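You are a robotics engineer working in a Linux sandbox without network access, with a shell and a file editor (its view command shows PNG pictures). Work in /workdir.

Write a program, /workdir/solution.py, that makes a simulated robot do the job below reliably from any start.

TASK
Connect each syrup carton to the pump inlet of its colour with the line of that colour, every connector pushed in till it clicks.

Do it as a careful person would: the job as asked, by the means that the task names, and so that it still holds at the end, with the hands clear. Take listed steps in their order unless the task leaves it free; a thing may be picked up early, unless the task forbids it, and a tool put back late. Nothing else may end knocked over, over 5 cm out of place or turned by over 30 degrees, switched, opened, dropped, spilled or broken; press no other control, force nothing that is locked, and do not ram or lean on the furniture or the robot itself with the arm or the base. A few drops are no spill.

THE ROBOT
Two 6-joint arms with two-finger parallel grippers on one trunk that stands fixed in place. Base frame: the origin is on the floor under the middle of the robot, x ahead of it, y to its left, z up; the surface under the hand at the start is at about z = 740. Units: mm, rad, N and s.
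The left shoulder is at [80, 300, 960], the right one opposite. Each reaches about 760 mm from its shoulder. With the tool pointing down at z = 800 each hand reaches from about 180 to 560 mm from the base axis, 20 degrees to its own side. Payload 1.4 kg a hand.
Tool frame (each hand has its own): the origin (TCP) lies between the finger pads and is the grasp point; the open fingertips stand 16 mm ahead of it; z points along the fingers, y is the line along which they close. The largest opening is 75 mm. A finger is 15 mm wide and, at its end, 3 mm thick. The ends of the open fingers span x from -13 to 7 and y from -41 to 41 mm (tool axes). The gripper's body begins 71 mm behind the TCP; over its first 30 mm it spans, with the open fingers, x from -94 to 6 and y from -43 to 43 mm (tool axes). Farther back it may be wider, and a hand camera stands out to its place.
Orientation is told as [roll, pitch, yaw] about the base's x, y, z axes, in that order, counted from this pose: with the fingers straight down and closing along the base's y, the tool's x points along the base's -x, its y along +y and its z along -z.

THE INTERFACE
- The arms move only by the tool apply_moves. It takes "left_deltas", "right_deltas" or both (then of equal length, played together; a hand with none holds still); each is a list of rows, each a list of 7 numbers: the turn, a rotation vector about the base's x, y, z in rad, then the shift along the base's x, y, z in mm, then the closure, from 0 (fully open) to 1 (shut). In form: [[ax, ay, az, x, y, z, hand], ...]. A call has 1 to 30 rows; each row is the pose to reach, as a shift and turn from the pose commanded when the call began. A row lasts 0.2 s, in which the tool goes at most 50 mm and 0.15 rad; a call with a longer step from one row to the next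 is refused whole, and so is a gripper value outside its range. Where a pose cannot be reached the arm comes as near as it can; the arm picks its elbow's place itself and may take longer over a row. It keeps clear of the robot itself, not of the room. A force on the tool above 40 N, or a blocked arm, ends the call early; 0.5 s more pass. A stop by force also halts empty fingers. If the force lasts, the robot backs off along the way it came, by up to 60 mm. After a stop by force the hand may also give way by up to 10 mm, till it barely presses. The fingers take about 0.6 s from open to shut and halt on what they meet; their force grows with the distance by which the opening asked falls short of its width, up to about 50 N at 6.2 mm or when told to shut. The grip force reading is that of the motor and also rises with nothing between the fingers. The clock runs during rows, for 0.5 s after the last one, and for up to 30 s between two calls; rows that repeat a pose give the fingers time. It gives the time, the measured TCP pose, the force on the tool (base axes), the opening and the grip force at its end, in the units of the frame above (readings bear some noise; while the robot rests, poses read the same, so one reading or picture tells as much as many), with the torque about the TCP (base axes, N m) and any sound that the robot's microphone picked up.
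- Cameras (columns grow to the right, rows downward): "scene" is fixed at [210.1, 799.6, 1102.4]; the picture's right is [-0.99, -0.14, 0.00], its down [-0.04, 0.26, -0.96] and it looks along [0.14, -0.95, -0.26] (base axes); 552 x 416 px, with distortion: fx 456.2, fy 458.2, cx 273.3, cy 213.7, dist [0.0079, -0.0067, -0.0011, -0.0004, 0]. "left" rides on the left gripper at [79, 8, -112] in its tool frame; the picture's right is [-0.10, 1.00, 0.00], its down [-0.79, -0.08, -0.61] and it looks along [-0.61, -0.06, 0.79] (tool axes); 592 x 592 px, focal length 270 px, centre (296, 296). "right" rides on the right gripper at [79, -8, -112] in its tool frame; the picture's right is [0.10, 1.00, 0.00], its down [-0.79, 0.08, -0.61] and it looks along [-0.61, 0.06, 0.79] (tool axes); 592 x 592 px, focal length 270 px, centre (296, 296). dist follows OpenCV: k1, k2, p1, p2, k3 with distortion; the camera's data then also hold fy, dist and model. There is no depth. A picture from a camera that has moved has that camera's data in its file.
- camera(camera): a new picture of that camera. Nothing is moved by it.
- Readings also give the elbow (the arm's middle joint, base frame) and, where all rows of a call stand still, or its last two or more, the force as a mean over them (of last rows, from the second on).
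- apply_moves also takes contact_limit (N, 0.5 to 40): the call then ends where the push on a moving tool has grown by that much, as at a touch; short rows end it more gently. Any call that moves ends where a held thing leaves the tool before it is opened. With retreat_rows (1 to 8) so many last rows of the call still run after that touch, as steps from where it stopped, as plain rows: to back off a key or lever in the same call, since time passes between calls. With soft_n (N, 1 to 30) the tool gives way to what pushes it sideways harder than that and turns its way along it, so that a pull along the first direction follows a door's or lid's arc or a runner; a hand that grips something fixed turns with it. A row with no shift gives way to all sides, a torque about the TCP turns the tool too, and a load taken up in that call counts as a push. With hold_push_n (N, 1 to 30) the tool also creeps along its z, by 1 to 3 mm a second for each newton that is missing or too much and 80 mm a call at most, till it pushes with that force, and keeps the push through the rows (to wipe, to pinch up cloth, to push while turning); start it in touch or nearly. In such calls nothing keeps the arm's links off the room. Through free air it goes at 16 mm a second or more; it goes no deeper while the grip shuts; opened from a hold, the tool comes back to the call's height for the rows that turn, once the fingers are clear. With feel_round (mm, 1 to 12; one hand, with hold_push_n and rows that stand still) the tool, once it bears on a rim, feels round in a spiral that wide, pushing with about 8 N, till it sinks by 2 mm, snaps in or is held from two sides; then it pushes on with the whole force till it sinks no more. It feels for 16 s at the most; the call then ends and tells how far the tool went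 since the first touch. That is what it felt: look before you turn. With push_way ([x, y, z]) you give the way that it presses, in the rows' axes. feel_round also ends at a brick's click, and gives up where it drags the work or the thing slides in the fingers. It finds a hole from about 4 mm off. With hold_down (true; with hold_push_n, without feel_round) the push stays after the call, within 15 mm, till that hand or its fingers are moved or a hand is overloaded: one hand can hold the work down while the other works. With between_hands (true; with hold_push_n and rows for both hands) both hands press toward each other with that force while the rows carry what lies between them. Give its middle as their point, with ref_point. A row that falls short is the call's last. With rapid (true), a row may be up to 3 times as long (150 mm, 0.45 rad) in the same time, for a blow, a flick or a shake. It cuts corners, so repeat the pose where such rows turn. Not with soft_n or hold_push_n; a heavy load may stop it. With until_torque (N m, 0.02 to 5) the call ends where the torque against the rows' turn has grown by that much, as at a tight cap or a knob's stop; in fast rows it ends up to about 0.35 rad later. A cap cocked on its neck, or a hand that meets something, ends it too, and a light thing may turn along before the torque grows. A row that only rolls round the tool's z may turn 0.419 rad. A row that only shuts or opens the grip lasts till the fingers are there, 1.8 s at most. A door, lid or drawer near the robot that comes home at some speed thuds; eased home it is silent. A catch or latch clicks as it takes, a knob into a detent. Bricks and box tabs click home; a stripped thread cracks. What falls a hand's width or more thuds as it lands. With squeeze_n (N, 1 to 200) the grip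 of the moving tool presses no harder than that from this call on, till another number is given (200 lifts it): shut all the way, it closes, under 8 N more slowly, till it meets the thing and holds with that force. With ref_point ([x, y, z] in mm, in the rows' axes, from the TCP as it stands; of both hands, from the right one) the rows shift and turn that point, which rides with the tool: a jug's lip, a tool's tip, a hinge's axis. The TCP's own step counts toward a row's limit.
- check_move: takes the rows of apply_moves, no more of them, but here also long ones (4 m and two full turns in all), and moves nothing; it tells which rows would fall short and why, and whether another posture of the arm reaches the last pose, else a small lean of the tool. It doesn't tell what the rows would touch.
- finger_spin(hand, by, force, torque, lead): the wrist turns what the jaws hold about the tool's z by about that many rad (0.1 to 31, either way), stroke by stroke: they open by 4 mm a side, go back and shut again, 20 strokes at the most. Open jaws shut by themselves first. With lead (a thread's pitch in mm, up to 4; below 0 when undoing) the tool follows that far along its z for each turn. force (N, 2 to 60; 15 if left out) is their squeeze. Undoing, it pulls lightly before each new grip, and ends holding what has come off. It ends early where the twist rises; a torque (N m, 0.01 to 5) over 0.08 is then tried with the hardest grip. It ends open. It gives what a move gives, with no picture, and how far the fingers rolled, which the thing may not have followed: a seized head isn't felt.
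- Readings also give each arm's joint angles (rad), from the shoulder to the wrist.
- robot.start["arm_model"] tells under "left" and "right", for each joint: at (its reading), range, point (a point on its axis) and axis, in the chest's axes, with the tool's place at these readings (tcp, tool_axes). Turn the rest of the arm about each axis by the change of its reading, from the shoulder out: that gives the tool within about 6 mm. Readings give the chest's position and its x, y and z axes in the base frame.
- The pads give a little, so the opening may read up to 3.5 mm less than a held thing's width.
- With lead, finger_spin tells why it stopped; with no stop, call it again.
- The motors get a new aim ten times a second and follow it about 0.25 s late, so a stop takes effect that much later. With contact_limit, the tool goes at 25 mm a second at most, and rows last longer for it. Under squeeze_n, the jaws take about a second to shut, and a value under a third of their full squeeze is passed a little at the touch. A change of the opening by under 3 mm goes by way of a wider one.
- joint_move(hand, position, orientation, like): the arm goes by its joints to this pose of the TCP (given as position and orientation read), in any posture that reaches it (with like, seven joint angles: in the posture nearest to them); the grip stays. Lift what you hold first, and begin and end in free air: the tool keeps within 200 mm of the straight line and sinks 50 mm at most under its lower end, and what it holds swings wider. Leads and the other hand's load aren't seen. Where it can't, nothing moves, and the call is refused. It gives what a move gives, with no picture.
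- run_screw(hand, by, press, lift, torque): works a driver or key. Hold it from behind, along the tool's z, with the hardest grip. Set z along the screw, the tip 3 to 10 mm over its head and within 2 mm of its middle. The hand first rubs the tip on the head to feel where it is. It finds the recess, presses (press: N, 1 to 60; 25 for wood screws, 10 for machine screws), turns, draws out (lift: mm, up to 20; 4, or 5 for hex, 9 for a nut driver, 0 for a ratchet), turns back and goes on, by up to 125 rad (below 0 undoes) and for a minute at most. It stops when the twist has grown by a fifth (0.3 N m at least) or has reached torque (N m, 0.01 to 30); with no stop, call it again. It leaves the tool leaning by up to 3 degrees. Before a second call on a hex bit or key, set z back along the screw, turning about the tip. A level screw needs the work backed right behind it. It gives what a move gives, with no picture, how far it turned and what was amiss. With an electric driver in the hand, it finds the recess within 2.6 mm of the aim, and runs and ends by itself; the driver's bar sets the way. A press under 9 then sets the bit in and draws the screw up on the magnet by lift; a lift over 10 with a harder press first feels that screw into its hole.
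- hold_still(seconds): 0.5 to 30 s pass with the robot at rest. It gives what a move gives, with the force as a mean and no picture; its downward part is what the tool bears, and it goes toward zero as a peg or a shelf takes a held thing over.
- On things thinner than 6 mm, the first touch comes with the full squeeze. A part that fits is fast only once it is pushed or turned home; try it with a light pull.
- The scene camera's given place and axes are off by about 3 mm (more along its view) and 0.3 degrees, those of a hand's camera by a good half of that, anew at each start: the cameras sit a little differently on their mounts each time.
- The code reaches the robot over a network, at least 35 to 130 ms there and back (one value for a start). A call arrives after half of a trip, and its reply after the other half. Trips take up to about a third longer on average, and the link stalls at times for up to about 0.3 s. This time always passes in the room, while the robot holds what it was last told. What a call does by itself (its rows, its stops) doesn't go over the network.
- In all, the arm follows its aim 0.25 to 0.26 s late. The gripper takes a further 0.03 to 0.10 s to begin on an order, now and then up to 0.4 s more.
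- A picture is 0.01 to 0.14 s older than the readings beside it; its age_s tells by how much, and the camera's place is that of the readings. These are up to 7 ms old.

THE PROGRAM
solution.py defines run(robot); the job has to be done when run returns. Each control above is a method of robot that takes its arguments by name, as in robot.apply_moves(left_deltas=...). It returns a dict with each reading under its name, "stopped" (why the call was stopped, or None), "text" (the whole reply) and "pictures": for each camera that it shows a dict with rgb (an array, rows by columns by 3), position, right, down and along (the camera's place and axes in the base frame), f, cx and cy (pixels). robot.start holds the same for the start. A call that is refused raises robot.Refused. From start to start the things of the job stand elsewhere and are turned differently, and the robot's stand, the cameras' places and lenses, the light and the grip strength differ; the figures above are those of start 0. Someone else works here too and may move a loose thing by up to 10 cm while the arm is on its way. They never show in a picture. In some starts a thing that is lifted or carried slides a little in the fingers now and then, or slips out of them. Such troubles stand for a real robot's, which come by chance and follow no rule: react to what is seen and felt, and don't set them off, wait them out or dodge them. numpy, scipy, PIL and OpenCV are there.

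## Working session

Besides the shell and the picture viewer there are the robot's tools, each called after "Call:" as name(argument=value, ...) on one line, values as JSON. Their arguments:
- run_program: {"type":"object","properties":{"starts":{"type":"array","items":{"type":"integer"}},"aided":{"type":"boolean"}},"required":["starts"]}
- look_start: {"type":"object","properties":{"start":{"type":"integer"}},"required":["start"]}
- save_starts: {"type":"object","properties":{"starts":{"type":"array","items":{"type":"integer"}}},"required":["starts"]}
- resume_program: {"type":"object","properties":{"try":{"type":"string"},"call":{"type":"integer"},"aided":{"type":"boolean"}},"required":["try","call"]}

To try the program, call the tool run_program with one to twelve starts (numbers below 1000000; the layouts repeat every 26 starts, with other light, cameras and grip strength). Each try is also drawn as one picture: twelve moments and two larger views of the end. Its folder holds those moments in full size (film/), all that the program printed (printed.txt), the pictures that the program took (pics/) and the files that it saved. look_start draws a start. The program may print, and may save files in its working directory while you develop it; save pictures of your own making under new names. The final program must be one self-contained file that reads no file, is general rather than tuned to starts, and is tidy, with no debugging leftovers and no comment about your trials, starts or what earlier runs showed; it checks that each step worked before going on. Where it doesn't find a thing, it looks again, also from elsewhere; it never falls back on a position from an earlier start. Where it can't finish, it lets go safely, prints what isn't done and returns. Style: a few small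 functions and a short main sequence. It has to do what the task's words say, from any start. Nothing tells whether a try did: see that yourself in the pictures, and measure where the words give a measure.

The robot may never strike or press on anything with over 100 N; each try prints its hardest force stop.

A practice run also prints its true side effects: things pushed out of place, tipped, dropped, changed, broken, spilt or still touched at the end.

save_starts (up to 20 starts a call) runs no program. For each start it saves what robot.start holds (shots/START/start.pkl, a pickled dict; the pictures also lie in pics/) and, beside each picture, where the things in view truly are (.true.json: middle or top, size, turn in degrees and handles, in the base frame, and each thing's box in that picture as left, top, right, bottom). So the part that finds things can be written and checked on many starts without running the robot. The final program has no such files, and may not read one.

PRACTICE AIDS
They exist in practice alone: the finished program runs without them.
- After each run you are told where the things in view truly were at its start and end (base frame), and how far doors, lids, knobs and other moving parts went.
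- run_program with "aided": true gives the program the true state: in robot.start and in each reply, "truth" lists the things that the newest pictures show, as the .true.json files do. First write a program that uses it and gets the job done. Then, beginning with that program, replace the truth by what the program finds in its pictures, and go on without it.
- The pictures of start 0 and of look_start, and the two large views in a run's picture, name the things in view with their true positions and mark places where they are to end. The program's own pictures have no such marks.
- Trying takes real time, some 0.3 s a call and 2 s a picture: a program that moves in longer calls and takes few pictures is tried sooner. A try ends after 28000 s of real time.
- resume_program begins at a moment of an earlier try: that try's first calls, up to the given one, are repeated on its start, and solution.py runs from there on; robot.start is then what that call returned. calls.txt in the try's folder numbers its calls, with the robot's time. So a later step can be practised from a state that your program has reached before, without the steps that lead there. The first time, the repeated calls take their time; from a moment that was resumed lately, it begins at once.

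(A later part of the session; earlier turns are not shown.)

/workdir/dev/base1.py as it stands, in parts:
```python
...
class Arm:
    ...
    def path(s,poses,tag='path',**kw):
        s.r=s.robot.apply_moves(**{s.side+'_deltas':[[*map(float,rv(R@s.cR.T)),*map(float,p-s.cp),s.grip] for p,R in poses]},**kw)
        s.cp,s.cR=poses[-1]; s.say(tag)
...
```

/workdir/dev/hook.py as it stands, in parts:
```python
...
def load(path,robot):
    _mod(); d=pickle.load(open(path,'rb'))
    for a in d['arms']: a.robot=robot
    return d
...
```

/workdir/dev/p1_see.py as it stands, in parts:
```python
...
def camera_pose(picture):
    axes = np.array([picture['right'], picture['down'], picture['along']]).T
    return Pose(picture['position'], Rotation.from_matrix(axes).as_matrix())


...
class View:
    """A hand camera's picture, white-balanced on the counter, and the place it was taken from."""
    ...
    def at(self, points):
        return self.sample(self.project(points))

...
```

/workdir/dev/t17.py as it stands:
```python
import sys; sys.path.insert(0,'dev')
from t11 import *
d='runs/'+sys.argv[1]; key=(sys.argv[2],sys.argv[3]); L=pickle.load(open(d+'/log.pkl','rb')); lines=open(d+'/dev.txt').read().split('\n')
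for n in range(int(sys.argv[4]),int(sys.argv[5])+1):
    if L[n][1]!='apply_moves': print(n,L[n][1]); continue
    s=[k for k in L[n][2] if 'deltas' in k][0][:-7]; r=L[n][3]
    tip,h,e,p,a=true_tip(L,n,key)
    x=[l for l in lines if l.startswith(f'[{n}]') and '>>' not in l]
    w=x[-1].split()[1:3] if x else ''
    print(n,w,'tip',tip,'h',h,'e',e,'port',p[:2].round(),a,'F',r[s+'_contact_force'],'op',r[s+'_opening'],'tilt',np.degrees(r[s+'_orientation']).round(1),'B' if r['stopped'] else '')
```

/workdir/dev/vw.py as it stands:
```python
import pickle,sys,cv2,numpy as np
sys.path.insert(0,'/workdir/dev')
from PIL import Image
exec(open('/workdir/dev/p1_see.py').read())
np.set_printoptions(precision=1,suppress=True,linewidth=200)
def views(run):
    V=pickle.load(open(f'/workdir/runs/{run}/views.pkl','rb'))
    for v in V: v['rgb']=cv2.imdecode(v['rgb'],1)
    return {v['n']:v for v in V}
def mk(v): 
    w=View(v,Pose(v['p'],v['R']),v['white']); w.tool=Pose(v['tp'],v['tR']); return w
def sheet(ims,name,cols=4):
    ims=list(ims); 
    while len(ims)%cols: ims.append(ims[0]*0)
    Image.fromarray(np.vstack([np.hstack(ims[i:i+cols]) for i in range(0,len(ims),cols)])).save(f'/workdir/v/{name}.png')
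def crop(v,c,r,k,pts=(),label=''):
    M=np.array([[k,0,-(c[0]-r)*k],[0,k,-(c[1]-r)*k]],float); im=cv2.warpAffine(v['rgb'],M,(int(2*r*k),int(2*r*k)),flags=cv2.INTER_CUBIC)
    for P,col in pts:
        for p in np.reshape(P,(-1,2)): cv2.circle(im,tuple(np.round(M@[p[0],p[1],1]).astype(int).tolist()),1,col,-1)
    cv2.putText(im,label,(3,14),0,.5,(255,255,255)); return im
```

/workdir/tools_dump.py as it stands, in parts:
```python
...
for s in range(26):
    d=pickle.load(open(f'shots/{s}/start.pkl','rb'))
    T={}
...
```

```bash
cd /workdir && cut -c1-330 runs/020_start0/dev.txt | sed 's/left hand out of reach, approached as far as the arm can//' | cut -c1-190
```

```text
[1] {'stopped': None, 'text': 'every row is in reach', 'every row is in reach': '', 'pictures': {}}
[5] 757 0.84 450 -0.8 234.375 left hand would fall short: row 2 (row 2: the arm would meet the robot's body; short by 9.0 mm and 0.0 rad; no clear posture reaches the last pose from here; it
[10] 757 0.84 450 0 241.25 left hand would fall short: row 2 (row 2: the arm would meet the robot's body; short by 5.0 mm and 0.0 rad; no clear posture reaches the last pose from here; it do
[15] 757 0.84 450 0.8 282.5 left hand would fall short: row 2 (row 2: the arm would meet the robot's body; short by 19.0 mm and 0.0 rad; another posture of the arm reaches the last pose)
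[20] 757 0.84 300 -0.8 268.75 left hand would fall short: row 2 (row 2: the arm would meet the robot's body; short by 23.0 mm and 0.0 rad; another posture of the arm reaches the last pose)
[25] 757 0.84 300 0 316.875 left hand would fall short: row 2 (row 2: the arm would meet the robot's body; short by 29.0 mm and 0.0 rad; another posture of the arm reaches the last pose)
[30] 757 0.84 300 0.8 282.5 left hand would fall short: row 2 (row 2: the arm would meet the robot's body; short by 19.0 mm and 0.0 rad; another posture of the arm reaches the last pose)
[35] 757 0.84 150 -0.8 268.75 left hand would fall short: row 2 (row 2: the arm would meet the robot's body; short by 23.0 mm and 0.0 rad; another posture of the arm reaches the last pose)
[40] 757 0.84 150 0 316.875 left hand would fall short: row 2 (row 2: the arm would meet the robot's body; short by 29.0 mm and 0.0 rad; another posture of the arm reaches the last pose)
[45] 757 0.84 150 0.8 282.5 left hand would fall short: row 2 (row 2: the arm would meet the robot's body; short by 19.0 mm and 0.0 rad; another posture of the arm reaches the last pose)
[50] 757 0.84 0 -0.8 268.75 left hand would fall short: row 2 (row 2: the arm would meet the robot's body; short by 22.0 mm and 0.0 rad; another posture of the arm reaches the last pose)
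[55] 757 0.84 0 0 316.875 left hand would fall short: row 2 (row 2: the arm would meet the robot's body; short by 29.0 mm and 0.0 rad; another posture of the arm reaches the last pose)
[60] 757 0.84 0 0.8 206.875 
[65] 757 0.84 -120 -0.8 206.875 
[70] 757 0.84 -120 0 206.875 
[75] 757 0.84 -120 0.8 206.875 
[80] 757 0.5 450 -0.8 234.375 left hand would fall short: row 2 (row 2: the arm would meet the robot's body; short by 8.0 mm and 0.0 rad; no clear posture reaches the last pose from here; it
[85] 757 0.5 450 0 206.875 
[90] 757 0.5 450 0.8 282.5 left hand would fall short: row 2 (row 2: the arm would meet the robot's body; short by 8.0 mm and 0.0 rad; no clear posture reaches the last pose from here; it do
[95] 757 0.5 300 -0.8 268.75 left hand would fall short: row 2 (row 2: the arm would meet the robot's body; short by 7.0 mm and 0.0 rad; no clear posture reaches the last pose from here; it 
[100] 757 0.5 300 0 316.875 left hand would fall short: row 2 (row 2: the arm would meet the robot's body; short by 5.0 mm and 0.0 rad; no clear posture reaches the last pose from here; it d
[105] 757 0.5 300 0.8 282.5 left hand would fall short: row 2 (row 2: the arm would meet the robot's body; short by 8.0 mm and 0.0 rad; no clear posture reaches the last pose from here; it d
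[110] 757 0.5 150 -0.8 268.75 left hand would fall short: row 2 (row 2: the arm would meet the robot's body; short by 7.0 mm and 0.0 rad; no clear posture reaches the last pose from here; it
[115] 757 0.5 150 0 316.875 left hand would fall short: row 2 (row 2: the arm would meet the robot's body; short by 5.0 mm and 0.0 rad; no clear posture reaches the last pose from here; it d
[120] 757 0.5 150 0.8 282.5 left hand would fall short: row 2 (row 2: the arm would meet the robot's body; short by 8.0 mm and 0.0 rad; no clear posture reaches the last pose from here; it d
[125] 757 0.5 0 -0.8 268.75 left hand would fall short: row 2 (row 2: the arm would meet the robot's body; short by 7.0 mm and 0.0 rad; no clear posture reaches the last pose from here; it d
[130] 757 0.5 0 0 316.875 left hand would fall short: row 2 (row 2: the arm would meet the robot's body; short by 5.0 mm and 0.0 rad; no clear posture reaches the last pose from here; it doe
[135] 757 0.5 0 0.8 206.875 
[140] 757 0.5 -120 -0.8 206.875 
[145] 757 0.5 -120 0 206.875 
[150] 757 0.5 -120 0.8 206.875 
[155] 757 0.25 450 -0.8 227.5 left hand would fall short: row 2 (row 2: the arm would meet the robot's body; short by 4.0 mm and 0.0 rad; no clear posture reaches the last pose from here; it
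[160] 757 0.25 450 0 206.875 
[165] 757 0.25 450 0.8 268.75 left hand would fall short: row 2 (row 2: the arm would meet the robot's body; short by 7.0 mm and 0.0 rad; no clear posture reaches the last pose from here; it
[170] 757 0.25 300 -0.8 255.0 left hand would fall short: row 2 (row 2: the arm would meet the robot's body; short by 7.0 mm and 0.0 rad; no clear posture reaches the last pose from here; it
[175] 757 0.25 300 0 296.25 left hand would fall short: row 2 (row 2: the arm would meet the robot's body; short by 8.0 mm and 0.0 rad; no clear posture reaches the last pose from here; it d
[180] 757 0.25 300 0.8 268.75 left hand would fall short: row 2 (row 2: the arm would meet the robot's body; short by 7.0 mm and 0.0 rad; no clear posture reaches the last pose from here; it
[185] 757 0.25 150 -0.8 255.0 left hand would fall short: row 2 (row 2: the arm would meet the robot's body; short by 7.0 mm and 0.0 rad; no clear posture reaches the last pose from here; it
[190] 757 0.25 150 0 296.25 left hand would fall short: row 2 (row 2: the arm would meet the robot's body; short by 8.0 mm and 0.0 rad; no clear posture reaches the last pose from here; it d
[195] 757 0.25 150 0.8 268.75 left hand would fall short: row 2 (row 2: the arm would meet the robot's body; short by 7.0 mm and 0.0 rad; no clear posture reaches the last pose from here; it
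[200] 757 0.25 0 -0.8 255.0 left hand would fall short: row 2 (row 2: the arm would meet the robot's body; short by 8.0 mm and 0.0 rad; no clear posture reaches the last pose from here; it d
[205] 757 0.25 0 0 296.25 left hand would fall short: row 2 (row 2: the arm would meet the robot's body; short by 7.0 mm and 0.0 rad; no clear posture reaches the last pose from here; it doe
[210] 757 0.25 0 0.8 268.75 left hand would fall short: row 2 (row 2: the arm would meet the robot's body; short by 7.0 mm and 0.0 rad; no clear posture reaches the last pose from here; it d
[215] 757 0.25 -120 -0.8 206.875 
[220] 757 0.25 -120 0 206.875 
[225] 757 0.25 -120 0.8 206.875 
[230] 800 0.84 450 0 227.5 left hand would fall short: row 2 (row 2: the arm would meet the robot's body; short by 9.0 mm and 0.0 rad; no clear posture reaches the last pose from here; it do
[235] 800 0.84 300 0 323.75 left hand would fall short: row 2 (row 2: the arm would meet the robot's body; short by 14.0 mm and 0.0 rad; no clear posture reaches the last pose from here; it 
[240] 800 0.84 150 0 323.75 left hand would fall short: row 2 (row 2: the arm would meet the robot's body; short by 13.0 mm and 0.0 rad; no clear posture reaches the last pose from here; it 
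[245] 800 0.84 0 0 323.75 left hand would fall short: row 2 (row 2: the arm would meet the robot's body; short by 12.0 mm and 0.0 rad; no clear posture reaches the last pose from here; it do
[250] 800 0.84 -120 0 206.875 
[255] 850 0.84 450 0 206.875 
[260] 850 0.84 300 0 323.75 left hand would fall short: row 2 (row 2: the arm would meet the robot's body; short by 6.0 mm and 0.0 rad; no clear posture reaches the last pose from here; it d
[265] 850 0.84 150 0 323.75 left hand would fall short: row 2 (row 2: the arm would meet the robot's body; short by 6.0 mm and 0.0 rad; no clear posture reaches the last pose from here; it d
[270] 850 0.84 0 0 323.75 left hand would fall short: row 2 (row 2: the arm would meet the robot's body; short by 8.0 mm and 0.0 rad; no clear posture reaches the last pose from here; it doe
[275] 850 0.84 -120 0 206.875 
[276]   >> apply_moves None [": row 11 (row 11: the arm would meet the robot's body; short by 15.0 mm and 0.017 rad)"]
[276] after 0.001, 0.016]
right_contact_force: [-0.2, -1.1, 0.5]
right_ft_torque: [0.01, 0.02, 0.02]
right_opening: 75.1
right_finger_force: 0.0
right_joint angles: [0.475, 0.173, 0.0, 1.449, 1.517, 1.557, 0.461]
right_elbow: [118.0, -269.9, 1219.8]
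left joints allow a turn about the tool's z of: [2.269, -1.396]
chest position: [-0.0, 0.1, 960.0]
chest axes: [[1.0, 0.0, 0.0], [0.0, 1.0, 0.0], [0.0, 0.0, 1.0]] [271.7 254.  792.5] [322.1 249.  842.2]
[277] back [380. 250. 900.] [436.1 247.4 961.3]
[278] 1.0, -0.4, -0.1]
right_ft_torque: [-0.02, 0.01, 0.0]
right_opening: 75.1
right_finger_force: 0.0
right_joint angles: [0.475, 0.173, 0.0, 1.449, 1.517, 1.557, 0.461]
right_elbow: [118.0, -269.9, 1219.8]
chest position: [-0.0, 0.1, 960.0]
chest axes: [[1.0, 0.0, 0.0], [0.0, 1.0, 0.0], [0.0, 0.0, 1.0]] 42.7 [372.3, 251.7, 889.9] [0.009, -0.771, -0.012]
[279] [ 6.5 -0.6  5.7 -0.4 -1.5  0.2] [[ -7.1 -28.7 -20.  -28.  -18.3 -14.4]
 [ 18.   37.   29.   28.   28.   23. ]]
[280] [ 0.1  0.6  8.2 -0.2 -0.8 -0.3] [[ -4.1 -19.7 -20.  -28.  -13.3 -10.1]
 [ 18.   37.   29.   19.   28.   23. ]]
[281] [ 2.3 -2.8  4.8 -0.2 -1.4  0. ] [[-10.6 -13.2 -20.  -28.  -19.2 -14.1]
 [ 18.   37.   29.   27.4  28.   23. ]]
```

```bash
cd /workdir && for s in 0 1 19; do grep -E "  held|  hole" runs/019_start$s/dev.txt | sed 's/\[\([0-9]*\)\]  */\1 /' | awk '{printf "%s ", $0; if ($2=="hole") print ""}' | sed -E "s/\['[^]]*\]|\[\]//g; s/ +/ /g; s/ -?0\. +-?0\. / /g" | cut -c1-200; done; grep -E "carry" runs/019_start1/dev.txt | awk -F'[][]' '($2>=305&&$2<=323)||($2>=495&&$2<=513)'
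```

```text
73 held [ 0. 0.3 -0.2 -0. -0.5 0. ] 0.74 77 held [-0.1 -0.5 -2. 0. 6.5 -0. ] 0.76 77 hole [ 0. -1. 0.] [479.8 169.9 790. ] 0.2 
94 held [ 0. 0.5 -1.5 0. ] 0.73 98 held [-0. -0.2 0.1 0. 0.9 0. ] 0.77 98 hole [0. 1. 0.2] [ 479.2 -199.3 790. ] -0.6 
120 held [-0. 0. -0.7 0. -0.5 -0. ] 0.75 123 held [-0. 0.2 0.7 0. -1.4 0. ] 0.76 123 hole [0. 0.5 0. ] [477.6 -99.8 790. ] -0.0 
148 held [ 0. 0.5 1.1 -0. ] 0.68 152 held [-0. -0.3 -1.9 0. 4. 0. ] 0.75 152 hole [-0. 0.2 0. ] [478.4 69.4 790. ] 0.0 
182 held [-0. 0.5 0. 0. ] 0.73 187 held [-0. -0.3 0. 0. ] 0.74 187 hole [ 0. -0.7 -0.5] [478.3 -43.9 790. ] 0.0 
212 held [-0. 1. -0.4 0. -0.5 -0. ] 0.58 216 held [-0. -0.4 0.1 0. 0.9 0. ] 0.7 216 hole [ 0. 1.7 -0.5] [ 477.9 -311.7 790. ] -0.1 
274 held [ 0. 0.5 -0.8 0. 0.5 -0. ] 0.83 278 held [-0. 0.2 0.4 0. -1.1 -0. ] 0.76 278 hole [-0. 0.5 0. ] [478.2 12.1 790. ] 0.0 
329 held [-0. 0.4 -1. -0. 0.5 0. ] 0.82 333 held [-0. 0.2 0.4 -0. -1.5 0. ] 0.79 333 hole [-0. 0.5 -0.5] [478.2 12.1 790. ] 0.0 
370 held [ 0. 0.3 -1.3 0. 1.5 -0. ] 0.77 376 held [-0. -0.2 -0.1 0. ] 0.79 376 hole [0. 1.2 0.2] [476.3 286.5 790. ] -1.1 
73 held [ 0. -0.5 -1.8 -0. 0.5 0. ] 0.8 76 held [-0. 0.3 -0.3 -0. 0.5 -0. ] 0.75 76 hole [ 0. -0.5 0. ] [519.4 147. 790. ] 2.2 
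117 held [-0. 0.1 0.3 0. ] 0.74 120 held [ 0. -0.1 -0.3 -0. 0.5 0. ] 0.75 120 hole [ 0. -0.2 0. ] [519.1 147. 790. ] 2.2 
152 held [-0. -0.5 -1.7 -0. -0.5 -0. ] 0.77 155 held [-0. 0. -0.4 0. 0.9 0. ] 0.76 155 hole [0. 0. 0.] [530.6 160.8 790. ] -1.7 
179 held [-0. -1.6 -1.4 0. 0.5 0. ] 0.72 182 held [0. 0.3 0.2 0. ] 0.74 182 hole [0. 0.2 0. ] [ 534.8 -203.9 790. ] -0.1 
215 held [ 0. -1.2 1.1 0. ] 0.69 218 held [-0. -0.2 -0.1 -0. -0.2 0. ] 0.8 218 hole [0. 0. 0.2] [ 534.6 -105.1 790. ] 0.0 
242 held [-0. -0.3 -2. -0. -0.5 -0. ] 0.75 245 held [-0. 0.1 0. 0. ] 0.69 245 hole [ 0. -0.2 0. ] [534.3 62.8 790. ] 0.0 
273 held [-0. -1. 0. 0.] 0.75 276 held [ 0. -0.5 0.4 0. -0.9 0. ] 0.76 276 hole [-0. -1.2 0. ] [534.6 -49.3 790. ] -0.0 
305 held [ 0.1 -1.4 2.3 0. -0.5 -0. ] 0.68 311 held [-0. 0. -0.1 -0. 0.5 0. ] 0.66 311 hole None [ 535. -316.4 790. ] -0.0 
314 held [ 0. 0.1 -0.3 0. 0.5 -0. ] 0.76 320 held [ 0. -0.2 -0.2 -0. 0.5 0. ] 0.66 320 hole None [ 534.9 -316.3 790. ] -0.0 
345 held [-0. -1.4 0.9 0. 0.5 0. ] 0.71 349 held [-0. 0. -0.1 0. 1.5 0. ] 0.81 349 hole [ 0. 1. -0.8] [ 534.6 -316.1 790. ] -0.0 
397 held [-0. 0.2 0. 0. ] 0.74 400 held [-0. -0. 0.2 -0. -1.4 -0. ] 0.8 400 hole [0. 1. 0.] [ 534.7 -316.2 790. ] -0.0 
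437 held [-0. 0.4 -1.6 0. ] 0.75 442 held [0. 0. 0. 0.] 0.84 442 hole [-0. 0.2 0.2] [534.7 6.8 790. ] 0.0 
495 held [ 0.8 -0. 2. -0.1] 0.5 501 held [ 0. -0.3 -2. -0. 0.5 -0. ] 0.62 501 hole None [527.9 282.6 790. ] 3.0 
504 held [ 0. -0.2 0.3 0. ] 0.68 510 held [ 0. -0.1 0.2 0. ] 0.65 510 hole None [528.2 282.6 790. ] 2.9 
533 held [ 0.1 -0.3 -1.4 -0.1 1.1 0. ] 0.93 538 held [ 0. -0.2 0.1 0. -0.5 -0. ] 0.78 538 hole [-0.1 1.5 -0.5] [527.9 282.6 790. ] 2.9 
551 held [-0. -0. 0.5 0. ] 0.9 557 held [ 0. 0.3 -0.5 0. ] 0.81 557 hole None [533.6 289.2 790. ] -0.5 
560 held [-0. -0.1 -0.1 0. 0.5 0. ] 0.89 563 held [-0. -0.2 -0.1 0. 0.5 -0. ] 0.74 563 hole [ 0. 2.2 -1.5] [534.5 289.1 790. ] -0.3 
115 held [ 0. -0.3 -0.6 0. -0.5 -0. ] 0.78 120 held [-0. 0.1 -0.3 0. ] 0.74 120 hole [ 0. -0.7 0.2] [470.1 53. 790. ] 3.7 
140 held [ 0. -0.3 -0.2 0. -0.5 -0. ] 0.79 144 held [ 0. -0.1 -0.1 -0. 0.9 0. ] 0.8 144 hole [-0. 0.5 0. ] [ 455.4 -297.4 790. ] 3.0 
169 held [-0. -0.3 1.7 0. ] 0.77 172 held [-0. 0.2 0.4 0. -0.9 0. ] 0.79 172 hole [0. 0. 0.] [ 475.6 -204.9 790. ] -0.0 
204 held [-0. -0.6 1.4 0. -0.5 0. ] 0.7 208 held [-0. 0.2 -0.1 -0. 0.5 0. ] 0.7 208 hole [-0. 0.2 0. ] [475.2 -36.5 790. ] 0.0 
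396 held [ 0. -0.2 -1.1 -0.1 0.9 -0. ] 0.79 401 held [ 0. -0.1 -0.1 0. ] 0.81 401 hole [0. 0. 0.2] [450. 176.6 790. ] 4.6 
423 held [ 0.3 0. -0.5 -0. ] 0.76 426 held [-0. -0.1 -0.3 0.1 0.5 0. ] 0.78 426 hole [0.2 1.5 0.2] [469.4 212.9 790. ] -7.2 
490 held [-0. -0.4 -1.1 0.1 0.5 -0. ] 0.86 493 held [-0. -0. -0.1 0.1 0.5 -0. ] 0.81 493 hole [-0.1 -0.5 0.2] [473.1 213. 790. ] -6.5 
[312]    carry [-10.   10.3 -10.4] [ 458.9 -301.5  840. ]
[313]    carry [-0.3 -7.3  1.7] [ 452.7 -255.1  840. ]
[321]    carry [ -9.9  11.1 -11.1] [ 459.3 -307.2  840. ]
[322]    carry [-15.8  15.5 -22. ] [ 452.6 -294.9  880. ]
[502]    carry [-12.7  -6.1 -10.1] [459.4 263.2 840. ]
[503]    carry [-6.5  2.7 -4.1] [449.2 218.7 840. ]
[511]    carry [ -9.8  -6.5 -10. ] [459.  269.9 840. ]
[512]    carry [-19.6 -14.9 -18.9] [447.4 258.9 880. ]
```

```bash
cd /workdir && cat > dev/t18.py <<'E'
import sys; sys.path.insert(0,'dev')
from vw import *
V=views(sys.argv[1]); ns=list(map(int,sys.argv[3:]))
ims=[]
for n in ns:
    im=np.ascontiguousarray(V[n]['rgb'][::-1,::-1]); cv2.putText(im,str(n),(5,20),0,.7,(255,255,255),2); ims.append(im)
sheet(ims,'a',int(sys.argv[2]))
E
python3 dev/t18.py 019_start1 3 305 311 349 495 501 538; python3 dev/t17.py 019_start1 yellow carton 303 324 | cut -c1-150
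```

```text
303 ['carry', '['] tip [-96.3  91.1  38.5] h -50 e -1 port [ 532. -315.] 0 F [2.2, 0.2, -6.5] op 15.5 tilt [ -5.4 -45.9 -47.5] 
304 ['carry', '[-8.4'] tip [-53.   56.9  36.1] h 2 e -2 port [ 532. -315.] 0 F [-2.5, 3.5, 1.5] op 15.5 tilt [  2.4 -41.1  -1.4] 
305 camera
306  tip [-44.   22.4 -15.5] h 3 e -1 port [ 532. -315.] 0 F [0.4, 4.0, 4.5] op 15.5 tilt [  4.9 -42.   -1.5] 
307 ['settle', '[-8.3'] tip [-41.1  21.4 -19.9] h 3 e -2 port [ 532. -315.] 0 F [-7.3, 1.9, 2.3] op 15.5 tilt [  4.6 -40.7  -2.1] 
308 ['settle', '[-5.1'] tip [-38.   18.9 -18.5] h 2 e -1 port [ 532. -315.] 0 F [-6.5, 2.4, 2.6] op 15.5 tilt [  4.7 -41.1  -2.2] 
309 ['settle', '[-3.5'] tip [-36.   18.4 -16.5] h 3 e -1 port [ 532. -315.] 0 F [-6.7, 2.3, 2.8] op 15.5 tilt [  4.2 -41.5  -1.7] 
310 ['settle', '[-1.8'] tip [-35.   17.4 -14.5] h 3 e -1 port [ 532. -315.] 0 F [-7.1, 2.2, 2.6] op 15.5 tilt [  4.1 -42.   -1.9] 
311 camera
312 ['carry', '[-10.'] tip [-49.1  28.8  32.6] h 4 e -3 port [ 532. -315.] 0 F [-1.3, 3.5, -8.1] op 15.5 tilt [  5.9 -39.8  -1.5] 
313 ['carry', '[-0.3'] tip [-44.   51.5  47. ] h -1 e 0 port [ 532. -315.] 0 F [5.1, 0.9, -3.4] op 15.5 tilt [ -2.1 -43.1  -0.4] 
314 camera
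315  tip [-41.   15.9 -13.5] h 2 e 1 port [ 532. -315.] 0 F [0.0, 3.1, 3.9] op 15.5 tilt [  3.6 -43.4  -1.7] 
316 ['settle', '['] tip [-30.   12.5 -10.5] h 1 e 1 port [ 532. -315.] 0 F [-7.4, 1.8, 2.0] op 15.5 tilt [  3.  -43.9  -2.1] 
317 ['settle', '['] tip [-32.   11.5 -11.5] h 1 e 1 port [ 532. -315.] 0 F [-6.7, 1.7, 3.8] op 15.5 tilt [  2.8 -43.5  -2.1] 
318 ['settle', '['] tip [-31.   10.5 -11.5] h 1 e 1 port [ 532. -315.] 0 F [-7.1, 1.2, 3.0] op 15.5 tilt [  2.6 -43.7  -2. ] 
319 ['settle', '['] tip [-33.   10.5 -12.5] h 1 e 1 port [ 532. -315.] 0 F [-6.5, 2.9, 3.7] op 15.5 tilt [  2.6 -43.6  -2. ] 
320 camera
321 ['carry', '['] tip [-49.1  23.4  32.1] h 3 e -2 port [ 532. -315.] 0 F [-0.6, 5.0, -9.6] op 15.5 tilt [  4.4 -41.   -1.5] 
322 ['carry', '[-15.8'] tip [-61.1  40.4  60.2] h 3 e -4 port [ 532. -315.] 0 F [3.2, 4.0, -14.9] op 15.5 tilt [  3.9 -39.1  -1. ] 
323 ['SETBACK', 'the'] tip [-49.1  26.4  30.1] h 3 e -2 port [ 532. -315.] 0 F [0.3, 3.7, 3.3] op 15.5 tilt [  5.2 -41.   -1.4] 
324  tip [-80.   24.5 -11.6] h -1 e 3 port [ 532. -315.] 0 F [1.5, 1.9, 4.3] op 15.5 tilt [  0.2 -46.1  -1.9] 
```

View /workdir/v/a.png

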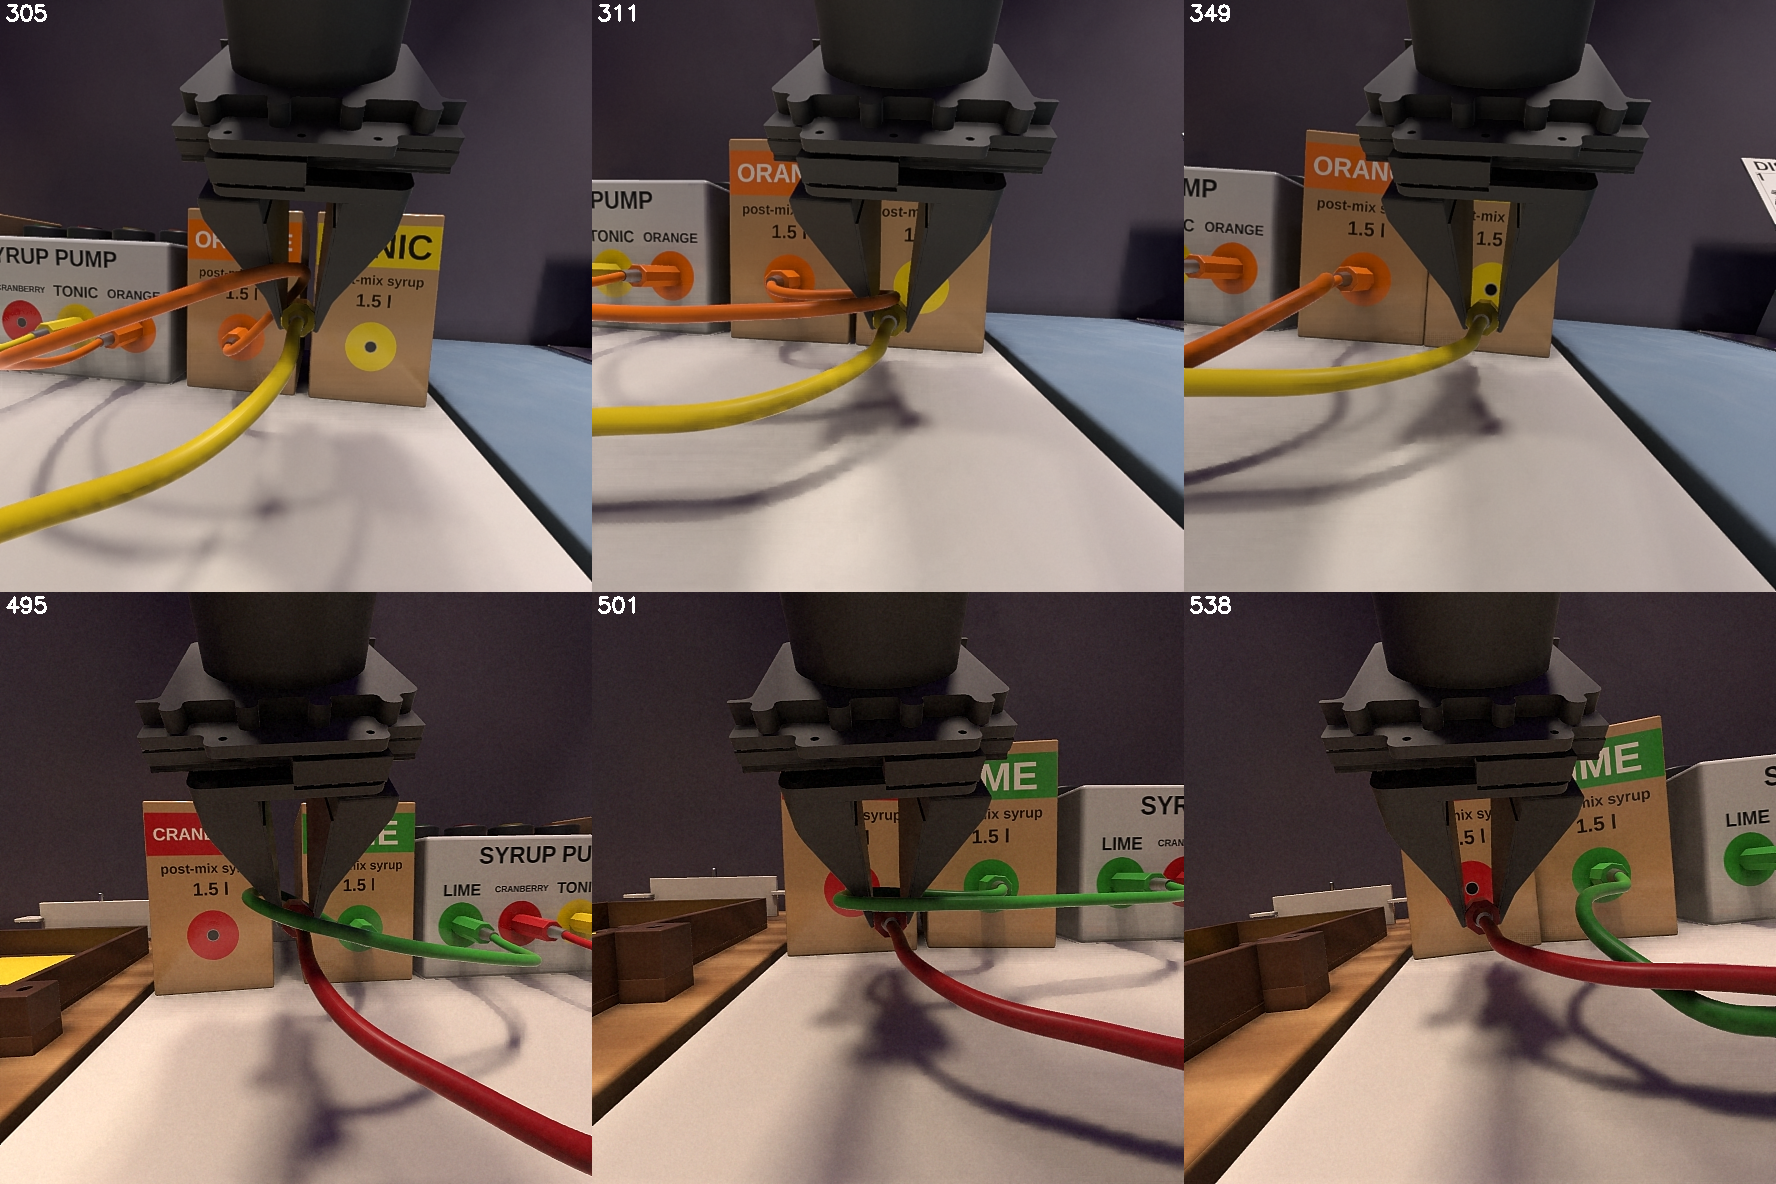

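```bash
cd /workdir
cat > dev/t19.py <<'E'
import sys; sys.path.insert(0,'dev')
from vw import *
import json,glob
ims=[]
for s in map(int,sys.argv[1:]):
    d=pickle.load(open(f'shots/{s}/start.pkl','rb'))
    y,x=np.meshgrid(np.arange(440,-440,-1.5),np.arange(500,170,-1.5)); P=np.stack([x,y,0*x+745],-1)
    out=np.zeros(P.shape,np.uint8)
    for side,m in (('right',y<0),('left',y>=0)):
        p=d['pictures'][side]; v=View(p,camera_pose(p),np.ones(3)); out[m]=np.clip(v.at(P),0,255)[m]
    cv2.putText(out,str(s),(5,20),0,.7,(255,255,255),2); ims.append(out)
sheet(ims,'a',3)
E
python3 dev/t19.py 6 12 15 25 7 20 1 2 9 19 24 14 10 13 16 21 23 5
```

```text
(no output)
```

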